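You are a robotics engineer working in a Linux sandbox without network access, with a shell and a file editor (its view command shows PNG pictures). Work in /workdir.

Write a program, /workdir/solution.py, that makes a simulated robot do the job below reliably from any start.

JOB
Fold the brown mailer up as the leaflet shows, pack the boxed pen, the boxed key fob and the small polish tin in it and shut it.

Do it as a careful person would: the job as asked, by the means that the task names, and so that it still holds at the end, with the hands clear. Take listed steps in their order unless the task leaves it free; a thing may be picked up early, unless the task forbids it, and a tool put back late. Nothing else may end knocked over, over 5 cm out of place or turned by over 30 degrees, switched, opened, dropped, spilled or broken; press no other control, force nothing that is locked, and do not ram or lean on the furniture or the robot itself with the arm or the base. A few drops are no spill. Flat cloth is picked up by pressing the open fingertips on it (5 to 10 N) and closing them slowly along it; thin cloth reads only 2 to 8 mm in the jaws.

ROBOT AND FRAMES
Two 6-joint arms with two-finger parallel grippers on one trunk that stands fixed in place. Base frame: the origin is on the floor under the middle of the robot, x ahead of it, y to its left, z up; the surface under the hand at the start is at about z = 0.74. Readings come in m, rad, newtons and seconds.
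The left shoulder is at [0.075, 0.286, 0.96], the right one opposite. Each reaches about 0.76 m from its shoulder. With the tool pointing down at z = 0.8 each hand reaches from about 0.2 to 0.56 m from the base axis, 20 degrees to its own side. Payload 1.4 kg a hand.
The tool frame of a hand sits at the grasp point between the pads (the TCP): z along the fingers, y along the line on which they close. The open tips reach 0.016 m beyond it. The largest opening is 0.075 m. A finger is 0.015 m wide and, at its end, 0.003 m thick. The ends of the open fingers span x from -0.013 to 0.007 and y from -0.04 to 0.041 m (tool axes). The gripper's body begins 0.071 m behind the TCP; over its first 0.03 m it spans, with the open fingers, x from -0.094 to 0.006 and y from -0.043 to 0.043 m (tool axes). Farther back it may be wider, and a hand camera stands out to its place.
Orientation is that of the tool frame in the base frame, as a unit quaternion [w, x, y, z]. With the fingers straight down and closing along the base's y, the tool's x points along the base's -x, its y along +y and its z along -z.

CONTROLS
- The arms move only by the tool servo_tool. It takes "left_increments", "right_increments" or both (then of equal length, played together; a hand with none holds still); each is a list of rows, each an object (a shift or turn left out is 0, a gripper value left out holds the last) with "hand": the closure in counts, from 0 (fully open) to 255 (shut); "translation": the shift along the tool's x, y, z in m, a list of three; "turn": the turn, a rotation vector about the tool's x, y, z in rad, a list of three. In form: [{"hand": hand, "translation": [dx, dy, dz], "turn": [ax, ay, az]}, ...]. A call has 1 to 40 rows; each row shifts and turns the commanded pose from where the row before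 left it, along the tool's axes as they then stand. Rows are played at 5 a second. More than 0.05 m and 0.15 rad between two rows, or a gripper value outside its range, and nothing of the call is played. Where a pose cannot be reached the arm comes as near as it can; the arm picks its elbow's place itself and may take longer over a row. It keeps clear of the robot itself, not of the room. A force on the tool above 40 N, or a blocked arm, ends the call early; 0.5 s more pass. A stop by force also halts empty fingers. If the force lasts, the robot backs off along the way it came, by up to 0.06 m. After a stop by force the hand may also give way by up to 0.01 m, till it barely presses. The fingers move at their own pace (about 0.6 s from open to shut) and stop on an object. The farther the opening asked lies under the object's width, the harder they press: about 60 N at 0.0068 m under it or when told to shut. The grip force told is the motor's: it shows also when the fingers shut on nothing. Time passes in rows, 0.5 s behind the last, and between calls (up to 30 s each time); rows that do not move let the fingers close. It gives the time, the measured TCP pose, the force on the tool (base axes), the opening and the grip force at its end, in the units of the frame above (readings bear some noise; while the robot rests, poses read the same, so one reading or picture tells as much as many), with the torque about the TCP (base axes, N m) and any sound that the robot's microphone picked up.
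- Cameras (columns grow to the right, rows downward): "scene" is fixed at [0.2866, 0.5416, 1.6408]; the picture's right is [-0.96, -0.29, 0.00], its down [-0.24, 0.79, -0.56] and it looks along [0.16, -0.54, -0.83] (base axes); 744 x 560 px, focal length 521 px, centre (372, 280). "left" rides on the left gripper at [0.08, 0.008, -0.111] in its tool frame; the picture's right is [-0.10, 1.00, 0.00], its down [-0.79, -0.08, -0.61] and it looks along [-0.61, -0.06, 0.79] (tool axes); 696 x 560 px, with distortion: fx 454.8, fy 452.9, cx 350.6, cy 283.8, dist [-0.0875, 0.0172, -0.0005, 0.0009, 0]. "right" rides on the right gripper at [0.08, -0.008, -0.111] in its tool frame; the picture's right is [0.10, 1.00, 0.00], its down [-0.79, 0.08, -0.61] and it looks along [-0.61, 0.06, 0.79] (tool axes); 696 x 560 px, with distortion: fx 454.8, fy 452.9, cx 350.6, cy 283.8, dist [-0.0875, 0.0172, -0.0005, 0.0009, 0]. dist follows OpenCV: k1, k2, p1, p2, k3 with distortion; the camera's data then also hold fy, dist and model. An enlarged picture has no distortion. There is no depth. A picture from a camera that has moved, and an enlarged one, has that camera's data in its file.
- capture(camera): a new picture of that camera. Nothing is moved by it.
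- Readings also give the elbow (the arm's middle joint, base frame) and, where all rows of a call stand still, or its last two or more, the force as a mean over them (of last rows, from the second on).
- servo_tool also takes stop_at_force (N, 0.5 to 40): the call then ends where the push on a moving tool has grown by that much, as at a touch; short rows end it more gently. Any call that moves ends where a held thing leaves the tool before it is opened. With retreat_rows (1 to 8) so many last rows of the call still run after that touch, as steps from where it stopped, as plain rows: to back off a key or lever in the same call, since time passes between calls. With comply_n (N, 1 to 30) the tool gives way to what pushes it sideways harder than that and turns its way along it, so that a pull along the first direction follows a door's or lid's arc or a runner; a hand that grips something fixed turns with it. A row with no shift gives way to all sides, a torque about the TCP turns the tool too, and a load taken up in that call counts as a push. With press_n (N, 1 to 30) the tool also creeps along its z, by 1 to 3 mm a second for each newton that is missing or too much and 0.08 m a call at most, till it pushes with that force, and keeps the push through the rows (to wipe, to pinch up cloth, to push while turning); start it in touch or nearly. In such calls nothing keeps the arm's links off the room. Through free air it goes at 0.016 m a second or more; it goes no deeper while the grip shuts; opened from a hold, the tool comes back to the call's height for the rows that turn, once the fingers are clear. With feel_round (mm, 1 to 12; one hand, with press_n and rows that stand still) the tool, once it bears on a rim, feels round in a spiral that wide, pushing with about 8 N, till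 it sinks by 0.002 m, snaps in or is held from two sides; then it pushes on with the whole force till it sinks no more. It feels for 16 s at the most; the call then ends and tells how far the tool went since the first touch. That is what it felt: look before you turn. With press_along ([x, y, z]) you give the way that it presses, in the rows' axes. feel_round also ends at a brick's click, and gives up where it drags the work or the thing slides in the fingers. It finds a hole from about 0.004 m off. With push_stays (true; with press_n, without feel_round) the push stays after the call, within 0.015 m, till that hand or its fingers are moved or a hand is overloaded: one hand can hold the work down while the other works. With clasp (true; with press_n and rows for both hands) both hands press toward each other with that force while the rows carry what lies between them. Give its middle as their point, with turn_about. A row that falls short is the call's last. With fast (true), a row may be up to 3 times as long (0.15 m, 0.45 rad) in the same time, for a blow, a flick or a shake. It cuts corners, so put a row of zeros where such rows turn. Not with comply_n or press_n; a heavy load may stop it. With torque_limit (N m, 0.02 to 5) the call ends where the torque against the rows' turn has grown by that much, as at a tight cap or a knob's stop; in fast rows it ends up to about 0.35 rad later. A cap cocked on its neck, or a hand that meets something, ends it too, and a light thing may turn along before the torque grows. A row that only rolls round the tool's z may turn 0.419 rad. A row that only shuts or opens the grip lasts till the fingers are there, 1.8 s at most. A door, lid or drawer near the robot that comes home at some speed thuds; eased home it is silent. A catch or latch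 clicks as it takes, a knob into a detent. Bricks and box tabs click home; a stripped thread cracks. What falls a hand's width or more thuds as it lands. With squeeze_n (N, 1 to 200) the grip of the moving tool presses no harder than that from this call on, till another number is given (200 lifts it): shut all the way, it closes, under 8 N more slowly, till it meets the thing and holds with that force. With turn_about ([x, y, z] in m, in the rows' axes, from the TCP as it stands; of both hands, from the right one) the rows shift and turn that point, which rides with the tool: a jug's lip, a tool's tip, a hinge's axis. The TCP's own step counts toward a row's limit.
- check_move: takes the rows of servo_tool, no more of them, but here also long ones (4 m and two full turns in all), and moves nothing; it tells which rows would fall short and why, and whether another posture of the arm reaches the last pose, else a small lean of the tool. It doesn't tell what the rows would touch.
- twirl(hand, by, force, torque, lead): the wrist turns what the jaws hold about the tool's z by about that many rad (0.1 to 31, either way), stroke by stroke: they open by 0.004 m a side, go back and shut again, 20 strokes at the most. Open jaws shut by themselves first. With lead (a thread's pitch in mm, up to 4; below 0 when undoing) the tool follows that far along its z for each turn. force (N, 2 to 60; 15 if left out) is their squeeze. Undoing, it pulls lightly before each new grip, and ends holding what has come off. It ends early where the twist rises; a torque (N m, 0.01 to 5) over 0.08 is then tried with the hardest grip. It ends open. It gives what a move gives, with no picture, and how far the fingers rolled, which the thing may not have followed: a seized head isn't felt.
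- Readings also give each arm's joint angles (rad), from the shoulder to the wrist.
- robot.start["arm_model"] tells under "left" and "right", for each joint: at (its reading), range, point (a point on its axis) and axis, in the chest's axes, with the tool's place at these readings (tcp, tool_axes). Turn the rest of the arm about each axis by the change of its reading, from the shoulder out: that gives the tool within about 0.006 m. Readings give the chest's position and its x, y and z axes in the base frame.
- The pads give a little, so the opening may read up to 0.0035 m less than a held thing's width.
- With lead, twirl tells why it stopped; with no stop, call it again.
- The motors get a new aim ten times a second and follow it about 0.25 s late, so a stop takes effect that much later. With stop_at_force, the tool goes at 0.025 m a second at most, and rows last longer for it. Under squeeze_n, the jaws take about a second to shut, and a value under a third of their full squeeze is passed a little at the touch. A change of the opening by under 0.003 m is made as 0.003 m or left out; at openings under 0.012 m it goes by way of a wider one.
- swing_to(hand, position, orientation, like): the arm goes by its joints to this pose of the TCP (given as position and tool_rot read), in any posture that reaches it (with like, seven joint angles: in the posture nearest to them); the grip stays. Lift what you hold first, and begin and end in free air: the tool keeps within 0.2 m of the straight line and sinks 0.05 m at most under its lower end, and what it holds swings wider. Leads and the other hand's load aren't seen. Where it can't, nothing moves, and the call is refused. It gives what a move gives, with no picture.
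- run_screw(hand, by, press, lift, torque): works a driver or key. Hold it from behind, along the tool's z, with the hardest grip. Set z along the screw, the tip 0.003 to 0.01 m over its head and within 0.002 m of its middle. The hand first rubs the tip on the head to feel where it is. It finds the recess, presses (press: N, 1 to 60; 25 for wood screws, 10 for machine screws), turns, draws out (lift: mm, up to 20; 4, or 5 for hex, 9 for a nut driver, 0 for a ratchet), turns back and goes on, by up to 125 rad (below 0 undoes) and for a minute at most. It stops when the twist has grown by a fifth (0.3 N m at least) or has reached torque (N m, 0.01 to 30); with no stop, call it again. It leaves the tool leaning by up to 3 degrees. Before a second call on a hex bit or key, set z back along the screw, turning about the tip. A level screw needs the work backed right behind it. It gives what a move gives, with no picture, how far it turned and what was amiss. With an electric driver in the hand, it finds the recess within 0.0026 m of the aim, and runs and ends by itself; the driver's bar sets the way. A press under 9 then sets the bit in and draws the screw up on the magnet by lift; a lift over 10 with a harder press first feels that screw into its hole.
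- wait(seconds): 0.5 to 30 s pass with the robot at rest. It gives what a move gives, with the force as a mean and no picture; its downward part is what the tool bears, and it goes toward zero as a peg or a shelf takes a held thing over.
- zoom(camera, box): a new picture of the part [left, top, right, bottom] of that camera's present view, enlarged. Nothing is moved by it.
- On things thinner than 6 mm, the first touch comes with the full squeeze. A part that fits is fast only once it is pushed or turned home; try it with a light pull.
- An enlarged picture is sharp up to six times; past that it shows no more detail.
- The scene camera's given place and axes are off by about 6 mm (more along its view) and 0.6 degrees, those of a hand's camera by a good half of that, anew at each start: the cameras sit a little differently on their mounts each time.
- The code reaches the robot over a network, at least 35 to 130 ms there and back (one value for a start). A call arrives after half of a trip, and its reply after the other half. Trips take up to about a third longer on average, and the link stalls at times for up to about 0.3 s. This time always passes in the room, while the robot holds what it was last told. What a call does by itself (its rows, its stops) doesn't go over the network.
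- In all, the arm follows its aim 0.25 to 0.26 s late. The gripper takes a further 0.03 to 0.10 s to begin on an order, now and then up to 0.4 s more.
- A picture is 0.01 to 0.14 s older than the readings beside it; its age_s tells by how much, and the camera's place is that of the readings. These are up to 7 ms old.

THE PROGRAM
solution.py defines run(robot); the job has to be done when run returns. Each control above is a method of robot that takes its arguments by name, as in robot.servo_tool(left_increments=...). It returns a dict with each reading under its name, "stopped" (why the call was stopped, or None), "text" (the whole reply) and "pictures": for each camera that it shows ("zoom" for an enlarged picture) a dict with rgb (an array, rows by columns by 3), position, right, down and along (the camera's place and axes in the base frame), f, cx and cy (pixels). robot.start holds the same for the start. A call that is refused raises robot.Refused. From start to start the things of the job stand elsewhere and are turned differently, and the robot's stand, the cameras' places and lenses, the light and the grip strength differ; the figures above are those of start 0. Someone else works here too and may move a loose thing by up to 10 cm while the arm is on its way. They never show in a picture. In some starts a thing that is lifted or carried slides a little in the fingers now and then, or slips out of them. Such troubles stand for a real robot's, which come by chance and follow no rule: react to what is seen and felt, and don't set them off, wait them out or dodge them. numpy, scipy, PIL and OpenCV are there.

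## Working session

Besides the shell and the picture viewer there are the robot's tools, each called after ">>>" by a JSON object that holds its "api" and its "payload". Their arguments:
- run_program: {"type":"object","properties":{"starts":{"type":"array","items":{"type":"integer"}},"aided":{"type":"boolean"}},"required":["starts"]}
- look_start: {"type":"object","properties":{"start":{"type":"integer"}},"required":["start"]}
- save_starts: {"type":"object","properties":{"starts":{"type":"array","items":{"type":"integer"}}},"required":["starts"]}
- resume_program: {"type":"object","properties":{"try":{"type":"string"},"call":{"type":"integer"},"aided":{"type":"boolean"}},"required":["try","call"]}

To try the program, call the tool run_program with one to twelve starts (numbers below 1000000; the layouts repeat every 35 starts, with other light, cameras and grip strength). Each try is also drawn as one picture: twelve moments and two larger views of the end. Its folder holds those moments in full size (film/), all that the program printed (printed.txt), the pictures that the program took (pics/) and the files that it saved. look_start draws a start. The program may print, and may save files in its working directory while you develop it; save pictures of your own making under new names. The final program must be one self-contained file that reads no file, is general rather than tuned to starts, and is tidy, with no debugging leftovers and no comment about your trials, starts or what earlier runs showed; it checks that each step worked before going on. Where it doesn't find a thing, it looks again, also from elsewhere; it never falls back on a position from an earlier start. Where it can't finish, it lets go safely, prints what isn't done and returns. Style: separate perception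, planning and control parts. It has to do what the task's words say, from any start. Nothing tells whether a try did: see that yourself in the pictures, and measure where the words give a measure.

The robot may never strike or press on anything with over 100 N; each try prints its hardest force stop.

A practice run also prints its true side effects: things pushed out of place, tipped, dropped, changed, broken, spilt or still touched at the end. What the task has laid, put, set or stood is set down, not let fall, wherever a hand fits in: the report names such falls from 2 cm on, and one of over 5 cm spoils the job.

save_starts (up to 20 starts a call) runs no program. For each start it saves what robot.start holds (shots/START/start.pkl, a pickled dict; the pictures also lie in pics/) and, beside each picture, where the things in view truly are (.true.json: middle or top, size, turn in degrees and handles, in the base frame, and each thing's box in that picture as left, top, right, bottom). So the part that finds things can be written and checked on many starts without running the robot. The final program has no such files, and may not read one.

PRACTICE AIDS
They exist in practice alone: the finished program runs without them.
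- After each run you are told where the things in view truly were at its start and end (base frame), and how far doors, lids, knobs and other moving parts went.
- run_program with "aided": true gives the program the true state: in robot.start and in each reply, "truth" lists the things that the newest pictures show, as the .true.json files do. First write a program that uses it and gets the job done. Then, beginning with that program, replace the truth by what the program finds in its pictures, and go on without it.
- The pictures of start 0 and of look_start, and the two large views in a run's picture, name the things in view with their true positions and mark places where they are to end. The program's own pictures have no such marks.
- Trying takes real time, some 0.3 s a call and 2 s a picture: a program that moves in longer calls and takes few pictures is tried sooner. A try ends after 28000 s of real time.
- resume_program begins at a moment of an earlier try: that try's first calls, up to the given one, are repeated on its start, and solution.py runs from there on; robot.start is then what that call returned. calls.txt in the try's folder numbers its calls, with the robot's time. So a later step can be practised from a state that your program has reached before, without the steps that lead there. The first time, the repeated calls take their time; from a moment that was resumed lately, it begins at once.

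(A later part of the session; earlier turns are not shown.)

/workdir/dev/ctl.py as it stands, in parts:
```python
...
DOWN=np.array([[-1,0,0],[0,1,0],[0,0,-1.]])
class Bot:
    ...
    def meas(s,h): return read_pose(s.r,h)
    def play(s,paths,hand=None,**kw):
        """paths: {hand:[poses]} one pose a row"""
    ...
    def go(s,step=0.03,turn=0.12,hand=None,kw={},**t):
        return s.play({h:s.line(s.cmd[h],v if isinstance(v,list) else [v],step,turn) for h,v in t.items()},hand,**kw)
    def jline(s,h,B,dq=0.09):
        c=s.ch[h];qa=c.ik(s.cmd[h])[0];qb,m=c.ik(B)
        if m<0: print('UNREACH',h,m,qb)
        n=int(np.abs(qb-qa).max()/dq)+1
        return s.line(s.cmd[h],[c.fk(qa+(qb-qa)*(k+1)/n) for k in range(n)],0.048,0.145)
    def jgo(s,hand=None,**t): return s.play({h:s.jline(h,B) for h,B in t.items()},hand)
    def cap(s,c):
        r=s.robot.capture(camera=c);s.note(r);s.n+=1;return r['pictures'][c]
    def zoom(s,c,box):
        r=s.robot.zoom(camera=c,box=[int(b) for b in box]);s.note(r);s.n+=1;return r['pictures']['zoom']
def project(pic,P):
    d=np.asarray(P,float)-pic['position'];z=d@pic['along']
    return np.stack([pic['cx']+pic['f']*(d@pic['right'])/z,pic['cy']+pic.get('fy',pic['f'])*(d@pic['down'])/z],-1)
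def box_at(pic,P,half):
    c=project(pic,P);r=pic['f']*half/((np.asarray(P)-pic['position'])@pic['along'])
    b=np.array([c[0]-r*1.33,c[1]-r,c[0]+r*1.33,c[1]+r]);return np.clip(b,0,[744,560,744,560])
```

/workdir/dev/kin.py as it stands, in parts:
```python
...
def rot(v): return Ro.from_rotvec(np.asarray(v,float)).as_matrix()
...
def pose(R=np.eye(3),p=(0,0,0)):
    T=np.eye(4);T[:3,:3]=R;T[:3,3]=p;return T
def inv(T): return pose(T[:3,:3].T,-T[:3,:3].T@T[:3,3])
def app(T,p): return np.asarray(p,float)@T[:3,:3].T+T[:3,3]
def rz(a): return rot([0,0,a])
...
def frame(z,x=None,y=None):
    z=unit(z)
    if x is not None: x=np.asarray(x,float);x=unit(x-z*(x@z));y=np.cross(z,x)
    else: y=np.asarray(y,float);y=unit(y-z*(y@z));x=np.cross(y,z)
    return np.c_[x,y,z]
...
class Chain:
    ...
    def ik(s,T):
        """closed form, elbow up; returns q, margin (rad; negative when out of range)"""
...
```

>>> {"api": "run_program", "payload": {"starts": [17], "aided": true}}

```text
start 17: the program ran to its end; ended at 52 s after 47 calls; force stops 0; side effects: none; picture: runs/005_start17/film.png
truly, at the start (base frame, m): brown mailer middle [0.341, 0.09, 0.741], turned -69.0 degrees; boxed pen middle [0.413, -0.265, 0.766], turned -139.0 degrees; brown mailer inside top [0.345, 0.092, 0.743], turned -69.0 degrees; boxed key fob middle [0.37, -0.329, 0.766], turned -139.0 degrees; small polish tin middle [0.29, -0.226, 0.766], turned -139.0 degrees; brown mailer front wall middle [0.251, 0.055, 0.741], turned to 0.0 degrees (shut 90.0, open 0.0); order board middle [0.365, -0.267, 0.749], turned -139.0 degrees; brown mailer right front ear middle [0.299, -0.064, 0.741], turned to -0.0 degrees (shut 90.0, open 0.0); brown mailer right outer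 wall middle [0.392, -0.039, 0.741], turned to 0.0 degrees (shut 90.0, open 0.0); brown mailer left front ear middle [0.206, 0.174, 0.741], turned to -0.0 degrees (shut 90.0, open 0.0); brown mailer right inner wall middle [0.42, -0.111, 0.741], turned to 0.0 degrees (shut 90.0, open 0.0); brown mailer right wall top middle [0.406, -0.076, 0.741], turned to 0.0 degrees (shut 90.0, open 0.0); brown mailer back wall middle [0.432, 0.125, 0.741], turned to -0.0 degrees (shut 90.0, open 0.0); brown mailer left outer wall middle [0.291, 0.219, 0.741], turned to 0.0 degrees (shut 90.0, open 0.0); brown mailer right back ear middle [0.477, 0.006, 0.741], turned to 0.0 degrees (shut 90.0, open 0.0); brown mailer left wall top middle [0.276, 0.256, 0.741], turned to 0.0 degrees (shut 90.0, open 0.0)
truly, at the end (base frame, m): brown mailer middle [0.341, 0.09, 0.741], turned -69.0 degrees; boxed pen middle [0.413, -0.265, 0.766], turned -139.0 degrees; brown mailer inside top [0.345, 0.092, 0.743], turned -69.0 degrees; boxed key fob middle [0.37, -0.329, 0.766], turned -139.0 degrees; small polish tin middle [0.29, -0.226, 0.766], turned -139.0 degrees; brown mailer right lid wing middle [0.564, 0.05, 0.741], turned to 0.0 degrees (shut 90.0, open 0.0); brown mailer right back ear middle [0.477, 0.006, 0.741], turned to 0.0 degrees (shut 90.0, open 0.0); brown mailer lid middle [0.52, 0.16, 0.741], turned to -0.0 degrees (shut 90.0, open 0.0); brown mailer back wall middle [0.432, 0.125, 0.741], turned to -0.0 degrees (shut 90.0, open 0.0); brown mailer tuck flap middle [0.606, 0.194, 0.741], turned to -0.0 degrees (shut 90.0, open 0.0); brown mailer right outer wall middle [0.392, -0.039, 0.741], turned to 0.0 degrees (shut 90.0, open 0.0); brown mailer right wall top middle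 [0.406, -0.076, 0.741], turned to 0.0 degrees (shut 90.0, open 0.0); brown mailer right inner wall middle [0.42, -0.111, 0.741], turned to 0.0 degrees (shut 90.0, open 0.0); brown mailer left lid wing middle [0.477, 0.271, 0.741], turned to 0.0 degrees (shut 90.0, open 0.0); mailer leaflet middle [0.795, 0.172, 0.873], turned -90.0 degrees; order board middle [0.365, -0.267, 0.749], turned -139.0 degrees
truly, parts that move: brown mailer front wall turns from 90 (shut) to 0 (open) degrees: 0 at the start, 0 to 0 on the way, 0 at the end; brown mailer right front ear turns from 90 (shut) to 0 (open) degrees: -0 at the start, -0 to -0 on the way, -0 at the end; brown mailer right outer wall turns from 90 (shut) to 0 (open) degrees: 0 at the start, 0 to 0 on the way, 0 at the end; brown mailer left front ear turns from 90 (shut) to 0 (open) degrees: -0 at the start, -0 to -0 on the way, -0 at the end; brown mailer right inner wall turns from 90 (shut) to 0 (open) degrees: 0 at the start, 0 to 0 on the way, 0 at the end; brown mailer right wall top turns from 90 (shut) to 0 (open) degrees: 0 at the start, 0 to 0 on the way, 0 at the end; brown mailer back wall turns from 90 (shut) to 0 (open) degrees: -0 at the start, -0 to -0 on the way, -0 at the end; brown mailer left outer wall turns from 90 (shut) to 0 (open) degrees: 0 at the start, 0 to 0 on the way, 0 at the end
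UNREACH left -0.05393333868892247 [-1.03128666  0.61503601  0.9366233   1.58993334  1.57079633 -0.03128666]
```

```bash
cd /workdir; cat > dev/mont.py <<'EOF'
import sys,glob
from PIL import Image,ImageDraw
# usage: mont.py out cols width files...
out,cols,w=sys.argv[1],int(sys.argv[2]),int(sys.argv[3]); fs=sys.argv[4:]
ims=[Image.open(f).convert('RGB') for f in fs]; h=int(w*ims[0].size[1]/ims[0].size[0])
W=Image.new('RGB',(cols*w,((len(ims)+cols-1)//cols)*h))
for k,i in enumerate(ims):
    i=i.resize((w,h),Image.LANCZOS); ImageDraw.Draw(i).text((3,3),fs[k].split('/')[-1][:-4],fill=(255,255,0)); W.paste(i,((k%cols)*w,(k//cols)*h))
W.save(out)
EOF
ls runs/005_start17/pics/*.png | tail -22 | xargs -n1 basename | tr '\n' ' '; python3 dev/mont.py pics/m.png 4 480 $(ls runs/005_start17/pics/*zoom.png | tail -12)
```

```text
002_scene.png 003_zoom.png 004_zoom.png 005_zoom.png 006_zoom.png 007_zoom.png 008_zoom.png 009_zoom.png 010_zoom.png 013_zoom.png 017_zoom.png 021_zoom.png 024_zoom.png 028_zoom.png 032_zoom.png 035_zoom.png 039_zoom.png 042_zoom.png 046_zoom.png 050_zoom.png 053_zoom.png 054_left.png 
```

View /workdir/pics/m.png

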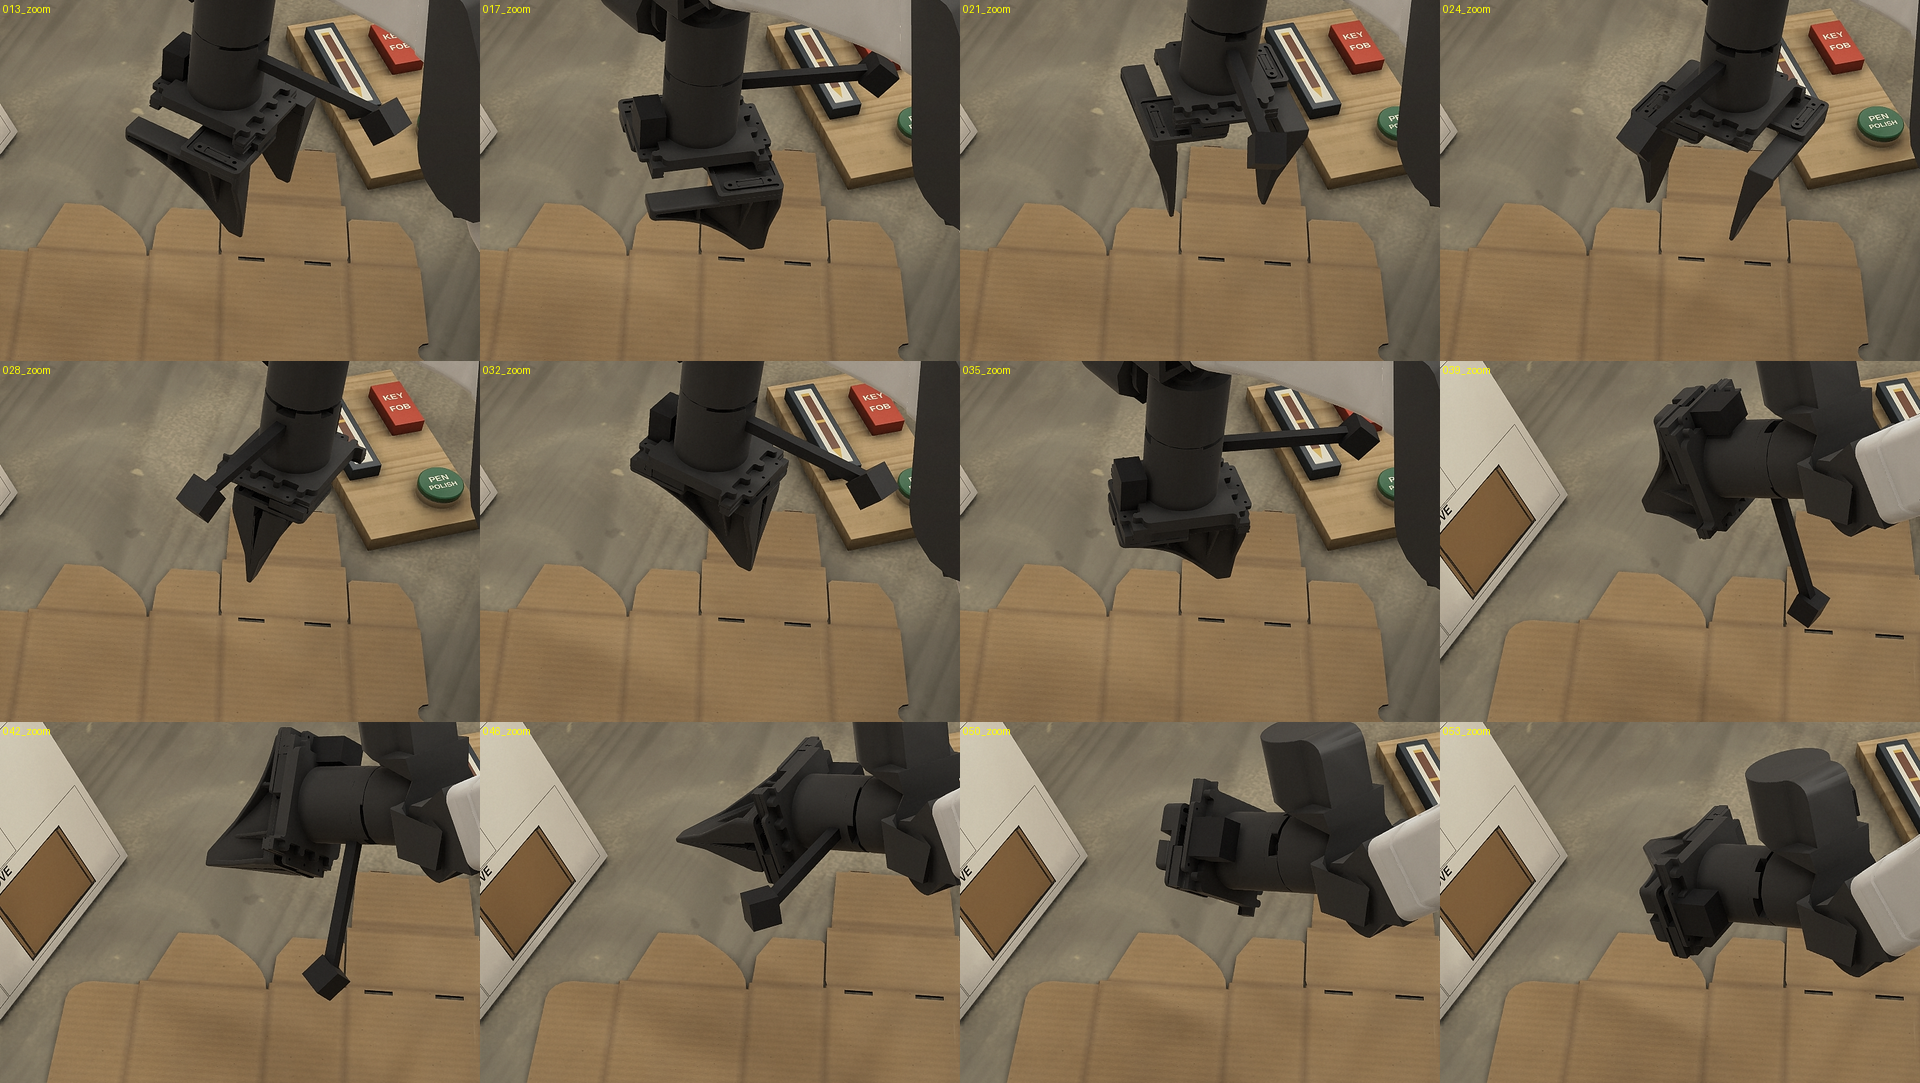

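```bash
cd /workdir; cat > dev/util.py <<'EOF'
import json,numpy as np,cv2
from PIL import Image
def load(f):
    p=json.load(open(f[:-4]+'.json')); p={k:(np.array(v) if isinstance(v,list) else v) for k,v in p.items()}
    p['rgb']=np.array(Image.open(f).convert('RGB')); return p
EOF
cat > dev/rect.py <<'EOF'
from util import *; from ctl import *
M=pose(rz(np.radians(21)),[0.341,0.09,0.743])
k=3000
u,v=np.meshgrid(np.arange(0.33,-0.15,-1/k),np.arange(0.27,-0.27,-1/k),indexing='ij')
P=app(M,np.stack([u,v,0*u],-1))
out=np.zeros(u.shape+(3,),np.uint8)
for i in range(3,11):
    p=load(f'../runs/005_start17/pics/{i:03d}_zoom.png'); px=project(p,P).astype(np.float32)-0.5
    im=cv2.remap(p['rgb'],px[...,0],px[...,1],cv2.INTER_CUBIC); ok=(px[...,0]>2)&(px[...,0]<741)&(px[...,1]>2)&(px[...,1]<557)
    out[ok]=im[ok]
out=np.clip(out*1.4,0,255).astype(np.uint8)
Image.fromarray(out).save('../pics/rect.png')
EOF
cd dev; python3 rect.py
```

```text
(no output)
```

View /workdir/pics/rect.png

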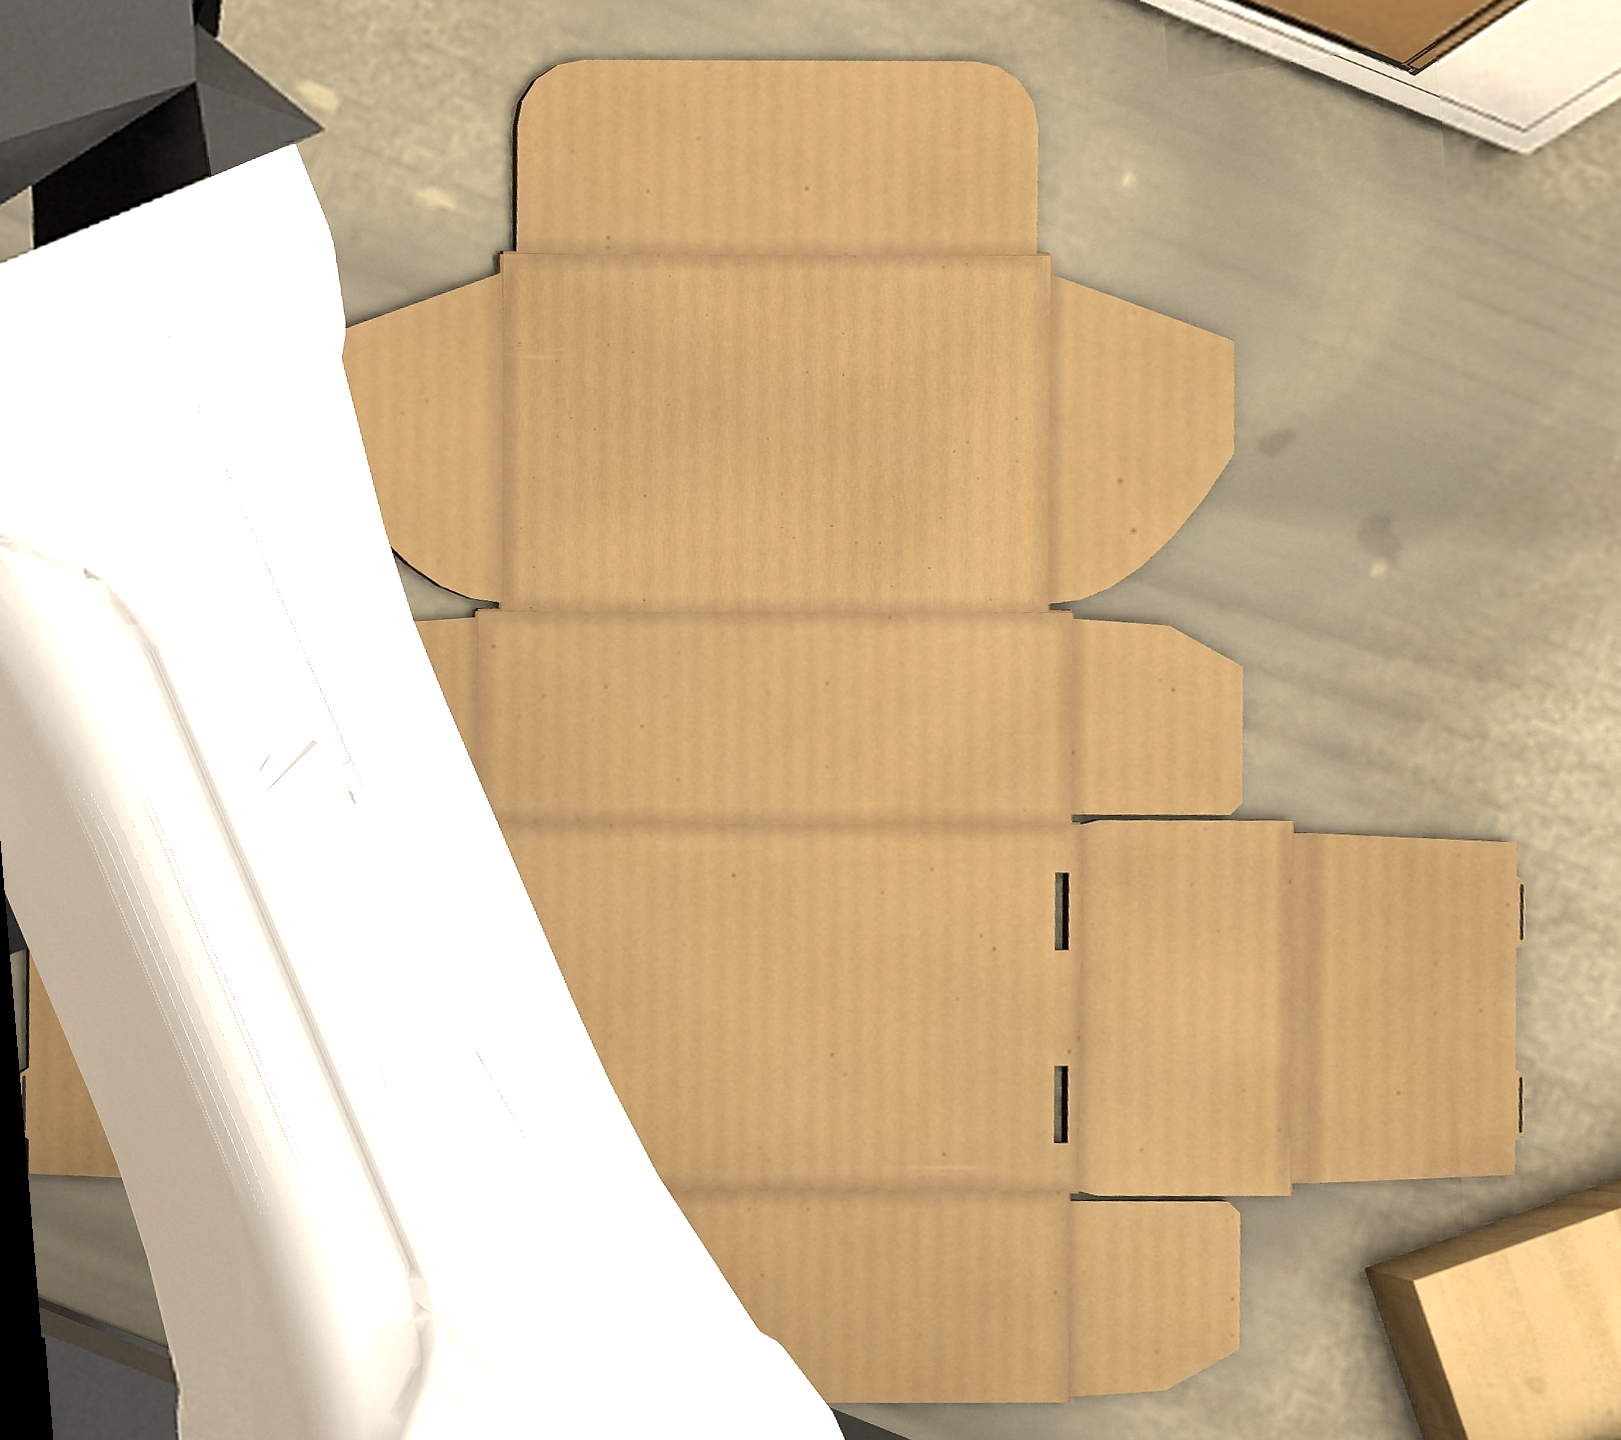

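```bash
cd /workdir; cat > solution.py <<'EOF'
import sys,pickle; sys.path.insert(0,'/workdir/dev')
from ctl import *
np.set_printoptions(precision=4,suppress=True,linewidth=200)
def run(robot):
    b=Bot(robot); sc=robot.start['pictures']['scene']
    m=b.truth['brown mailer']; M=pose(rz(np.radians(m['yaw']+90)),[m['centre'][0],m['centre'][1],0.74])
    def tip(R,p): return M@pose(R,p)@pose(p=[0,0,-0.016])
    def rep(tag,pic=True):
        if pic: b.zoom('scene',box_at(sc,app(M,[-.08,0,.04]),0.11))
        print(tag,b.n,[ (app(inv(M)@b.meas(h),[0,0,.016]),b.r[h+'_force']) for h in H],b.truth['front wall']['now'],b.truth['brown mailer']['centre'],b.truth['brown mailer']['tilt'])
    Rr=frame([-.2,.6,-.8],x=[0,-1,0])
    Rl=frame([0,0,-1],x=[-1,0,0])
    b.jgo(left=tip(Rl,[-.15,.04,.08]),right=tip(Rr,[0.03,-.06,.1]),hand={'left':255,'right':255})
    b.go(left=tip(Rl,[-.15,.04,.02]),right=tip(Rr,[0.03,-.06,.02])); rep('above')
    b.go(left=tip(Rl,[-.15,.04,-.004]),right=tip(Rr,[0.03,-.06,-.012]),step=.005); rep('down')
    b.go(left=tip(Rl,[-.132,.04,-.004]),step=.005); rep('in')
    b.cap('left')
    for a in (10,20,30,45,60):
        a=np.radians(a); r=0.071
        b.go(left=tip(Rl,[-.0614-r*np.cos(a),.04,-.004+r*np.sin(a)]),step=.005); rep('lift')
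    b.go(left=tip(Rl,[-.15,.04,.05]),step=.005); rep('away')
    for u in (-.10,-.085,-.07,-.05,-.03):
        b.go(left=[tip(Rl,[-.15,.04,.02]),tip(Rl,[-.125,.04,.02]),tip(Rl,[u,.04,.035])],step=.01); rep('push')
        b.go(left=tip(Rl,[-.15,.04,.035]),step=.01); rep('away')
    b.r=robot.wait(seconds=20); rep('wait')
EOF
```

```text
(no output)
```

>>> {"api": "run_program", "payload": {"starts": [17], "aided": true}}

```text
start 17: the program ran to its end; ended at 65 s after 42 calls; force stops 0; side effects: mb box is still touched; picture: runs/006_start17/film.png
truly, at the start (base frame, m): brown mailer middle [0.341, 0.09, 0.741], turned -69.0 degrees; boxed pen middle [0.413, -0.265, 0.766], turned -139.0 degrees; brown mailer inside top [0.345, 0.092, 0.743], turned -69.0 degrees; boxed key fob middle [0.37, -0.329, 0.766], turned -139.0 degrees; small polish tin middle [0.29, -0.226, 0.766], turned -139.0 degrees; brown mailer front wall middle [0.251, 0.055, 0.741], turned to 0.0 degrees (shut 90.0, open 0.0); order board middle [0.365, -0.267, 0.749], turned -139.0 degrees; brown mailer right front ear middle [0.299, -0.064, 0.741], turned to -0.0 degrees (shut 90.0, open 0.0); brown mailer right outer wall middle [0.392, -0.039, 0.741], turned to 0.0 degrees (shut 90.0, open 0.0); brown mailer left front ear middle [0.206, 0.174, 0.741], turned to -0.0 degrees (shut 90.0, open 0.0); brown mailer right inner wall middle [0.42, -0.111, 0.741], turned to 0.0 degrees (shut 90.0, open 0.0); brown mailer right wall top middle [0.406, -0.076, 0.741], turned to 0.0 degrees (shut 90.0, open 0.0); brown mailer back wall middle [0.432, 0.125, 0.741], turned to -0.0 degrees (shut 90.0, open 0.0); brown mailer left outer wall middle [0.291, 0.219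, 0.741], turned to 0.0 degrees (shut 90.0, open 0.0); brown mailer right back ear middle [0.477, 0.006, 0.741], turned to 0.0 degrees (shut 90.0, open 0.0); brown mailer left wall top middle [0.276, 0.256, 0.741], turned to 0.0 degrees (shut 90.0, open 0.0)
truly, at the end (base frame, m): brown mailer middle [0.341, 0.091, 0.741], turned -69.0 degrees; boxed pen middle [0.413, -0.265, 0.766], turned -139.0 degrees; brown mailer inside top [0.345, 0.092, 0.743], turned -69.0 degrees; boxed key fob middle [0.37, -0.329, 0.766], turned -139.0 degrees; small polish tin middle [0.29, -0.226, 0.766], turned -139.0 degrees; brown mailer right back ear middle [0.477, 0.006, 0.741], turned to 0.0 degrees (shut 90.0, open 0.0); brown mailer right outer wall middle [0.392, -0.039, 0.741], turned to 0.0 degrees (shut 90.0, open 0.0); brown mailer front wall middle [0.251, 0.055, 0.742], turned to -0.0 degrees (shut 90.0, open 0.0); brown mailer back wall middle [0.432, 0.126, 0.741], turned to 0.0 degrees (shut 90.0, open 0.0); brown mailer left front ear middle [0.206, 0.175, 0.742], turned to 0.0 degrees (shut 90.0, open 0.0); brown mailer right wall top middle [0.406, -0.075, 0.742], turned to -0.0 degrees (shut 90.0, open 0.0); brown mailer right inner wall middle [0.42, -0.111, 0.742], turned to -0.0 degrees (shut 90.0, open 0.0); brown mailer right front ear middle [0.298, -0.063, 0.742], turned to 0.0 degrees (shut 90.0, open 0.0); brown mailer right lid wing middle [0.564, 0.05, 0.741], turned to 0.0 degrees (shut 90.0, open 0.0); brown mailer left outer wall middle [0.291, 0.22, 0.742], turned to -0.0 degrees (shut 90.0, open 0.0); brown mailer lid middle [0.52, 0.16, 0.741], turned to -0.0 degrees (shut 90.0, open 0.0)
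truly, parts that move: brown mailer front wall turns from 90 (shut) to 0 (open) degrees: 0 at the start, 0 to 0 on the way, -0 at the end; brown mailer right front ear turns from 90 (shut) to 0 (open) degrees: -0 at the start, -0 to -0 on the way, 0 at the end; brown mailer right outer wall turns from 90 (shut) to 0 (open) degrees: 0 at the start, 0 to 0 on the way, 0 at the end; brown mailer left front ear turns from 90 (shut) to 0 (open) degrees: -0 at the start, -0 to -0 on the way, 0 at the end; brown mailer right inner wall turns from 90 (shut) to 0 (open) degrees: 0 at the start, 0 to 0 on the way, -0 at the end; brown mailer right wall top turns from 90 (shut) to 0 (open) degrees: 0 at the start, 0 to 0 on the way, -0 at the end; brown mailer back wall turns from 90 (shut) to 0 (open) degrees: -0 at the start, -0 to -0 on the way, 0 at the end; brown mailer left outer wall turns from 90 (shut) to 0 (open) degrees: 0 at the start, 0 to 0 on the way, -0 at the end
 -2.6, -1.5]), (array([ 0.0386, -0.0636,  0.0072]), [0.9, -1.1, 6.4])] -0.0 [0.341, 0.09, 0.741] 0
lift 12 [(array([-0.1357,  0.0449,  0.0168]), [-0.6, -0.7, -2.5]), (array([ 0.0386, -0.0635,  0.0073]), [2.0, -1.5, 5.3])] -0.0 [0.341, 0.09, 0.741] 0
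lift 14 [(array([-0.1293,  0.0443,  0.0266]), [-1.0, -1.4, -2.5]), (array([ 0.0386, -0.0635,  0.0072]), [1.5, -0.6, 6.0])] -0.0 [0.341, 0.09, 0.741] 0
lift 16 [(array([-0.1183,  0.044 ,  0.0422]), [-1.1, 0.0, -2.8]), (array([ 0.0387, -0.0634,  0.0072]), [1.4, -1.1, 5.9])] -0.0 [0.341, 0.09, 0.741] 0
lift 18 [(array([-0.1037,  0.0434,  0.0514]), [-2.0, -0.4, -2.9]), (array([ 0.0386, -0.0634,  0.0072]), [0.7, -0.7, 6.3])] -0.0 [0.341, 0.09, 0.741] 0
away 20 [(array([-0.15  ,  0.0409,  0.0508]), [2.8, -2.4, -1.7]), (array([ 0.0387, -0.0634,  0.0072]), [0.3, -1.5, 6.4])] -0.0 [0.341, 0.09, 0.741] 0
push 22 [(array([-0.1031,  0.039 ,  0.036 ]), [-3.1, 1.2, -1.3]), (array([ 0.0385, -0.0634,  0.0072]), [1.4, -1.6, 6.0])] -0.0 [0.341, 0.09, 0.741] 0
away 24 [(array([-0.1487,  0.041 ,  0.0363]), [3.3, -3.1, -1.7]), (array([ 0.0386, -0.0634,  0.0072]), [1.2, -1.2, 6.2])] -0.0 [0.341, 0.09, 0.741] 0
push 26 [(array([-0.088 ,  0.0371,  0.0402]), [-3.4, 2.9, 0.7]), (array([ 0.0386, -0.0633,  0.0072]), [0.8, -2.6, 5.5])] -0.0 [0.341, 0.09, 0.741] 0
away 28 [(array([-0.1496,  0.0411,  0.0356]), [3.1, -2.5, -1.7]), (array([ 0.0386, -0.0633,  0.0072]), [1.7, -1.9, 5.7])] -0.0 [0.341, 0.09, 0.741] 0
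push 30 [(array([-0.0721,  0.037 ,  0.0405]), [-3.1, 1.8, 0.8]), (array([ 0.0386, -0.0633,  0.0072]), [1.5, -1.5, 6.4])] -0.0 [0.341, 0.09, 0.741] 0
away 32 [(array([-0.1503,  0.0423,  0.037 ]), [3.6, -2.5, -1.6]), (array([ 0.0386, -0.0633,  0.0072]), [1.7, -1.8, 6.3])] -0.0 [0.341, 0.09, 0.741] 0
push 34 [(array([-0.0514,  0.0378,  0.0422]), [-3.9, 0.5, -0.1]), (array([ 0.0386, -0.0633,  0.0073]), [0.6, -1.3, 5.5])] -0.0 [0.341, 0.09, 0.741] 0
away 36 [(array([-0.1497,  0.0423,  0.0369]), [2.9, -3.3, -0.5]), (array([ 0.0386, -0.0632,  0.0073]), [1.5, -1.2, 5.6])] -0.0 [0.341, 0.09, 0.741] 0
push 38 [(array([-0.0309,  0.0362,  0.0416]), [-3.4, 1.6, 0.8]), (array([ 0.0386, -0.0632,  0.0073]), [1.4, -1.6, 5.3])] -0.0 [0.341, 0.09, 0.741] 0
away 40 [(array([-0.1492,  0.0397,  0.036 ]), [2.3, -2.2, -1.6]), (array([ 0.0386, -0.0632,  0.0073]), [1.4, -0.4, 6.1])] -0.0 [0.341, 0.09, 0.741] 0
wait 41 [(array([-0.15  ,  0.0403,  0.0359]), [2.0, -1.8, -1.8]), (array([ 0.0386, -0.063 ,  0.0073]), [0.7, -1.1, 5.5])] -0.0 [0.341, 0.091, 0.741] 0
```

```bash
cd /workdir; head -4 runs/006_start17/printed.txt; python3 dev/mont.py pics/m.png 3 560 $(ls runs/006_start17/pics/*.png | tail -n +4 | head -6)
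```

```text
above 3 [(array([-0.1445,  0.0364,  0.0238]), [-0.7, 0.3, 1.2]), (array([ 0.0348, -0.0656,  0.0306]), [1.4, 0.7, 0.9])] 0.0 [0.341, 0.09, 0.741] 0
down 5 [(array([-0.1456,  0.0354,  0.0072]), [1.3, 0.9, 8.1]), (array([ 0.0386, -0.0637,  0.0074]), [0.7, -1.0, 4.4])] -0.0 [0.341, 0.09, 0.742] 0
in 7 [(array([-0.1418,  0.0369,  0.007 ]), [-5.5, 0.9, 7.8]), (array([ 0.0386, -0.0636,  0.0073]), [1.9, -0.8, 5.5])] -0.0 [0.341, 0.09, 0.742] 0
lift 10 [(array([-0.1416,  0.0382,  0.0085]), [-0.6, -2.6, -1.5]), (array([ 0.0386, -0.0636,  0.0072]), [0.9, -1.1, 6.4])] -0.0 [0.341, 0.09, 0.741] 0
```

View /workdir/pics/m.png

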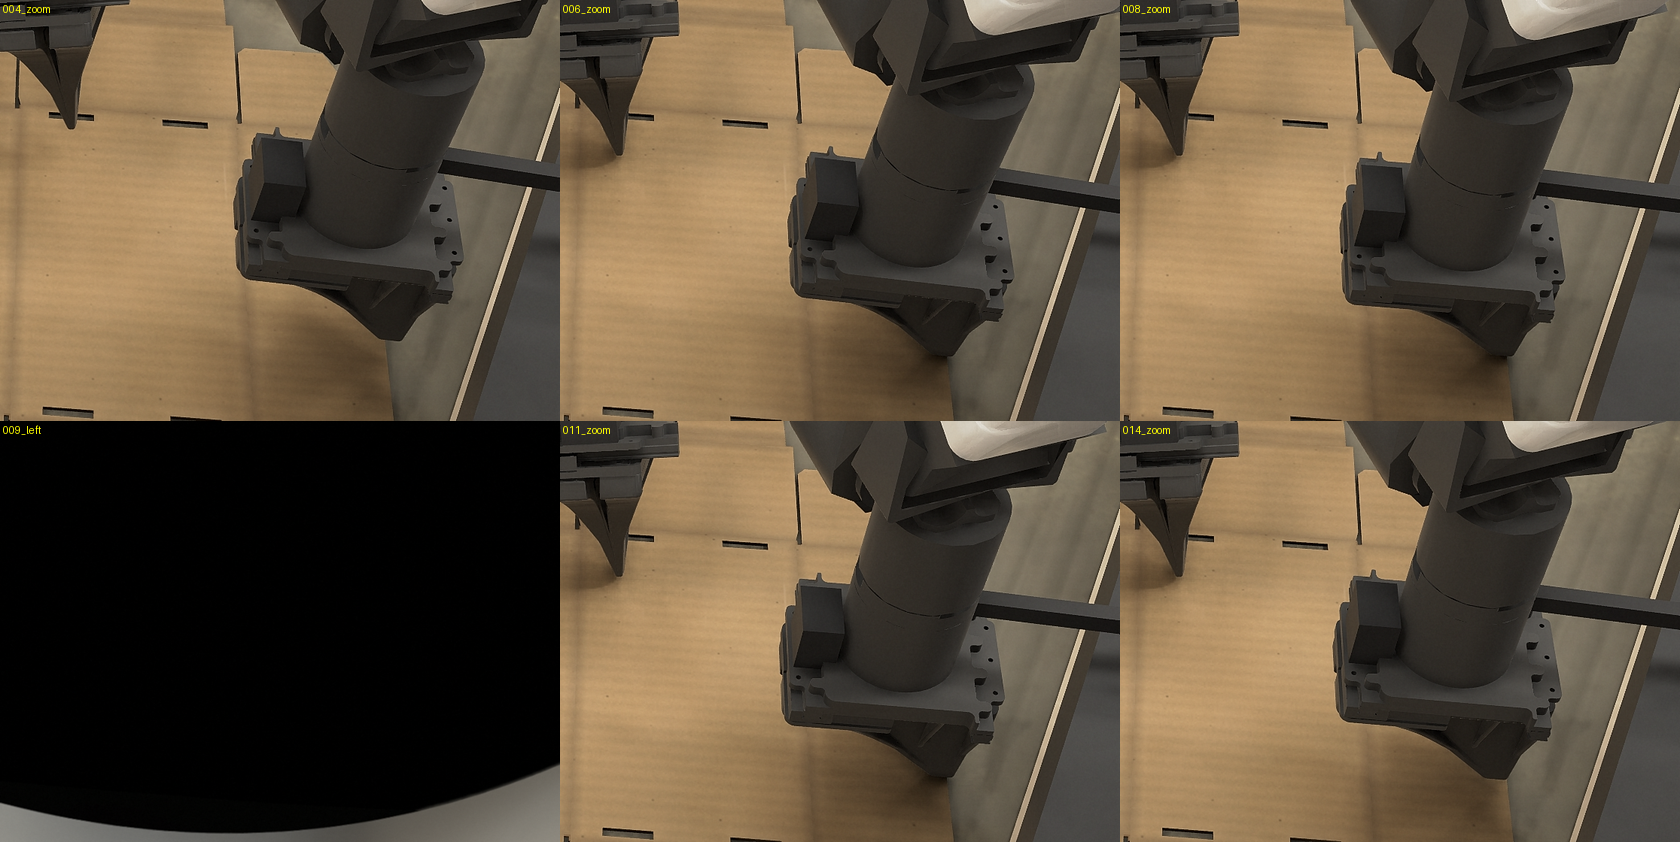

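```bash
cd /workdir; cat > solution.py <<'EOF'
import sys,pickle; sys.path.insert(0,'/workdir/dev')
from ctl import *
def run(robot):
    b=Bot(robot); sc=robot.start['pictures']['scene']
    m=b.truth['brown mailer']; M=pose(rz(np.radians(m['yaw']+90)),[m['centre'][0],m['centre'][1],0.74])
    rng=np.random.default_rng(1); log=[]
    park={'left':pose(rz(1.6)@rot([0,-.5,0])@DOWN,[0.12,0.66,1.05]),'right':pose(rz(-.5)@rot([0,-.5,0])@DOWN,[0.38,-0.45,1.05])}
    b.jgo(**park)
    extra=[b.cap('scene'),b.zoom('scene',box_at(sc,app(M,[.09,0,0]),0.28))]
    for h in H:
        c=b.ch[h]; n=0
        while n<26:
            p=app(M,[rng.uniform(-.1,.2),rng.uniform(-.2,.2),rng.uniform(.07,.18)])
            az=np.arctan2(*(p-c.P[0])[1::-1])
            T=pose(rz(az)@rot([rng.uniform(-.6,.6),rng.uniform(-1.1,.3),0])@DOWN@rz(rng.uniform(-1.9,1.9)),p)
            q,mg=c.ik(T)
            if mg<0.1: continue
            cam=app(T,[.08,0,-.111]);d=T[:3,:3]@[-.61,0,.79]
            if d[2]>-.55 or cam[2]<.85 or cam[0]<.2 or app(T,[-.1,0,-.09])[0]<.2: continue
            hit=app(inv(M),cam+d*(.74-cam[2])/d[2])
            if not(-.1<hit[0]<.3 and abs(hit[1])<.2): continue
            path=b.jline(h,T)
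            if min(min(t[2,3]-.78,app(t,[0,0,-.1])[0]-.17,.66-t[0,3]) for t in path[len(path)//3:])<0 and n: continue
            b.play({h:path+[T]},{h:0})
            log.append(dict(h=h,cmd=T,r=b.r,pic=b.cap(h),prev=path[-2] if len(path)>1 else T)); n+=1
        T=b.cmd[h].copy();T[2,3]=1.0;b.go(**{h:T})
        b.jgo(**{h:park[h]})
    pickle.dump((M,extra,log),open('log.pkl','wb'))
EOF
```

```text
(no output)
```

>>> {"api": "run_program", "payload": {"starts": [17,5,9], "aided": true}}

```text
start 17: the program ran to its end; ended at 257 s after 115 calls; force stops 0; side effects: none; picture: runs/007_start17/film.png
truly, at the start (base frame, m): brown mailer middle [0.341, 0.09, 0.741], turned -69.0 degrees; boxed pen middle [0.413, -0.265, 0.766], turned -139.0 degrees; brown mailer inside top [0.345, 0.092, 0.743], turned -69.0 degrees; boxed key fob middle [0.37, -0.329, 0.766], turned -139.0 degrees; small polish tin middle [0.29, -0.226, 0.766], turned -139.0 degrees; brown mailer front wall middle [0.251, 0.055, 0.741], turned to 0.0 degrees (shut 90.0, open 0.0); order board middle [0.365, -0.267, 0.749], turned -139.0 degrees; brown mailer right front ear middle [0.299, -0.064, 0.741], turned to -0.0 degrees (shut 90.0, open 0.0); brown mailer right outer wall middle [0.392, -0.039, 0.741], turned to 0.0 degrees (shut 90.0, open 0.0); brown mailer left front ear middle [0.206, 0.174, 0.741], turned to -0.0 degrees (shut 90.0, open 0.0); brown mailer right inner wall middle [0.42, -0.111, 0.741], turned to 0.0 degrees (shut 90.0, open 0.0); brown mailer right wall top middle [0.406, -0.076, 0.741], turned to 0.0 degrees (shut 90.0, open 0.0); brown mailer back wall middle [0.432, 0.125, 0.741], turned to -0.0 degrees (shut 90.0, open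 0.0); brown mailer left outer wall middle [0.291, 0.219, 0.741], turned to 0.0 degrees (shut 90.0, open 0.0); brown mailer right back ear middle [0.477, 0.006, 0.741], turned to 0.0 degrees (shut 90.0, open 0.0); brown mailer left wall top middle [0.276, 0.256, 0.741], turned to 0.0 degrees (shut 90.0, open 0.0)
truly, at the end (base frame, m): brown mailer middle [0.33, 0.085, 0.742], turned -68.0 degrees; boxed pen middle [0.413, -0.265, 0.766], turned -139.0 degrees; brown mailer inside top [0.334, 0.087, 0.743], turned -68.0 degrees; boxed key fob middle [0.37, -0.329, 0.766], turned -139.0 degrees; small polish tin middle [0.29, -0.226, 0.766], turned -139.0 degrees; order board middle [0.365, -0.267, 0.749], turned -139.0 degrees
truly, parts that move: brown mailer front wall turns from 90 (shut) to 0 (open) degrees: 0 at the start, 0 to 0 on the way, 0 at the end; brown mailer right front ear turns from 90 (shut) to 0 (open) degrees: -0 at the start, -0 to -0 on the way, 0 at the end; brown mailer right outer wall turns from 90 (shut) to 0 (open) degrees: 0 at the start, 0 to 0 on the way, 0 at the end; brown mailer left front ear turns from 90 (shut) to 0 (open) degrees: -0 at the start, -0 to -0 on the way, 0 at the end; brown mailer right inner wall turns from 90 (shut) to 0 (open) degrees: 0 at the start, 0 to 0 on the way, -0 at the end; brown mailer right wall top turns from 90 (shut) to 0 (open) degrees: 0 at the start, 0 to 0 on the way, 0 at the end; brown mailer back wall turns from 90 (shut) to 0 (open) degrees: -0 at the start, -0 to -0 on the way, -0 at the end; brown mailer left outer wall turns from 90 (shut) to 0 (open) degrees: 0 at the start, 0 to 0 on the way, 0 at the end

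start 5: the program ran to its end; ended at 254 s after 114 calls; force stops 0; side effects: none; picture: runs/007_start5/film.png
truly, at the start (base frame, m): brown mailer middle [0.372, 0.098, 0.741], turned -78.0 degrees; boxed pen middle [0.541, -0.26, 0.766], turned -114.0 degrees; brown mailer inside top [0.376, 0.099, 0.743], turned -78.0 degrees; boxed key fob middle [0.529, -0.336, 0.766], turned -114.0 degrees; small polish tin middle [0.413, -0.277, 0.766], turned -114.0 degrees; brown mailer front wall middle [0.278, 0.078, 0.741], turned to 0.0 degrees (shut 90.0, open 0.0); brown mailer right front ear middle [0.306, -0.047, 0.741], turned to -0.0 degrees (shut 90.0, open 0.0); brown mailer left front ear middle [0.251, 0.202, 0.741], turned to -0.0 degrees (shut 90.0, open 0.0); brown mailer right outer wall middle [0.402, -0.037, 0.741], turned to 0.0 degrees (shut 90.0, open 0.0); brown mailer right wall top middle [0.41, -0.075, 0.741], turned to 0.0 degrees (shut 90.0, open 0.0); brown mailer left outer wall middle [0.342, 0.234, 0.741], turned to 0.0 degrees (shut 90.0, open 0.0); brown mailer back wall middle [0.467, 0.119, 0.741], turned to -0.0 degrees (shut 90.0, open 0.0); brown mailer right inner wall middle [0.418, -0.113, 0.741], turned to 0.0 degrees (shut 90.0, open 0.0); brown mailer left wall top middle [0.334, 0.272, 0.741], turned to 0.0 degrees (shut 90.0, open 0.0); brown mailer right back ear middle [0.493, -0.006, 0.741], turned to 0.0 degrees (shut 90.0, open 0.0); brown mailer left back ear middle [0.438, 0.243, 0.741], turned to 0.0 degrees (shut 90.0, open 0.0)
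truly, at the end (base frame, m): brown mailer middle [0.385, 0.086, 0.742], turned -74.0 degrees; boxed pen middle [0.541, -0.26, 0.766], turned -114.0 degrees; brown mailer inside top [0.389, 0.087, 0.743], turned -74.0 degrees; boxed key fob middle [0.529, -0.336, 0.766], turned -114.0 degrees; small polish tin middle [0.413, -0.277, 0.766], turned -114.0 degrees; order board middle [0.498, -0.282, 0.749], turned -114.0 degrees; brown mailer right inner wall middle [0.444, -0.122, 0.742], turned to 0.0 degrees (shut 90.0, open 0.0)
truly, parts that move: brown mailer front wall turns from 90 (shut) to 0 (open) degrees: 0 at the start, 0 to 0 on the way, 0 at the end; brown mailer right front ear turns from 90 (shut) to 0 (open) degrees: -0 at the start, -0 to -0 on the way, 0 at the end; brown mailer left front ear turns from 90 (shut) to 0 (open) degrees: -0 at the start, -0 to -0 on the way, 0 at the end; brown mailer right outer wall turns from 90 (shut) to 0 (open) degrees: 0 at the start, 0 to 0 on the way, 0 at the end; brown mailer right wall top turns from 90 (shut) to 0 (open) degrees: 0 at the start, 0 to 0 on the way, 0 at the end; brown mailer left outer wall turns from 90 (shut) to 0 (open) degrees: 0 at the start, 0 to 0 on the way, -0 at the end; brown mailer back wall turns from 90 (shut) to 0 (open) degrees: -0 at the start, -0 to -0 on the way, -0 at the end; brown mailer right inner wall turns from 90 (shut) to 0 (open) degrees: 0 at the start, 0 to 0 on the way, 0 at the end

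start 9: the program ran to its end; ended at 225 s after 112 calls; force stops 0; side effects: none; picture: runs/007_start9/film.png
truly, at the start (base frame, m): brown mailer middle [0.389, 0.125, 0.741], turned -63.0 degrees; boxed pen middle [0.5, -0.327, 0.766], turned 58.0 degrees; brown mailer inside top [0.392, 0.127, 0.743], turned -63.0 degrees; boxed key fob middle [0.523, -0.254, 0.766], turned 58.0 degrees; small polish tin middle [0.629, -0.329, 0.766], turned 58.0 degrees; brown mailer front wall middle [0.303, 0.081, 0.741], turned to 0.0 degrees (shut 90.0, open 0.0); brown mailer left front ear middle [0.245, 0.195, 0.741], turned to -0.0 degrees (shut 90.0, open 0.0); brown mailer right front ear middle [0.362, -0.032, 0.741], turned to -0.0 degrees (shut 90.0, open 0.0); brown mailer left outer wall middle [0.325, 0.249, 0.741], turned to 0.0 degrees (shut 90.0, open 0.0); brown mailer right outer wall middle [0.452, 0.002, 0.741], turned to 0.0 degrees (shut 90.0, open 0.0); brown mailer left wall top middle [0.307, 0.283, 0.741], turned to 0.0 degrees (shut 90.0, open 0.0); brown mailer right wall top middle [0.47, -0.033, 0.741], turned to 0.0 degrees (shut 90.0, open 0.0); brown mailer back wall middle [0.475, 0.17, 0.741], turned to -0.0 degrees (shut 90.0, open 0.0); brown mailer left inner wall middle [0.29, 0.317, 0.741], turned to 0.0 degrees (shut 90.0, open 0.0); brown mailer left back ear middle [0.415, 0.282, 0.741], turned to 0.0 degrees (shut 90.0, open 0.0); brown mailer right inner wall middle [0.488, -0.067, 0.741], turned to 0.0 degrees (shut 90.0, open 0.0)
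truly, at the end (base frame, m): brown mailer middle [0.405, 0.117, 0.742], turned -59.0 degrees; boxed pen middle [0.5, -0.327, 0.766], turned 58.0 degrees; brown mailer inside top [0.408, 0.119, 0.743], turned -59.0 degrees; boxed key fob middle [0.523, -0.254, 0.766], turned 58.0 degrees; small polish tin middle [0.629, -0.329, 0.766], turned 58.0 degrees; order board middle [0.545, -0.312, 0.749], turned 58.0 degrees
truly, parts that move: brown mailer front wall turns from 90 (shut) to 0 (open) degrees: 0 at the start, 0 to 0 on the way, 0 at the end; brown mailer left front ear turns from 90 (shut) to 0 (open) degrees: -0 at the start, -0 to -0 on the way, 0 at the end; brown mailer right front ear turns from 90 (shut) to 0 (open) degrees: -0 at the start, -0 to -0 on the way, 0 at the end; brown mailer left outer wall turns from 90 (shut) to 0 (open) degrees: 0 at the start, 0 to 0 on the way, 0 at the end; brown mailer right outer wall turns from 90 (shut) to 0 (open) degrees: 0 at the start, 0 to 0 on the way, 0 at the end; brown mailer left wall top turns from 90 (shut) to 0 (open) degrees: 0 at the start, 0 to 0 on the way, 0 at the end; brown mailer right wall top turns from 90 (shut) to 0 (open) degrees: 0 at the start, 0 to 0 on the way, 0 at the end; brown mailer back wall turns from 90 (shut) to 0 (open) degrees: -0 at the start, -0 to -0 on the way, -0 at the end
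```

```bash
cd /workdir; python3 dev/mont.py pics/m.png 5 380 $(ls runs/007_start5/pics/*.png | tail -n +4 | awk 'NR%3==1' | head -20)
```

```text
(no output)
```

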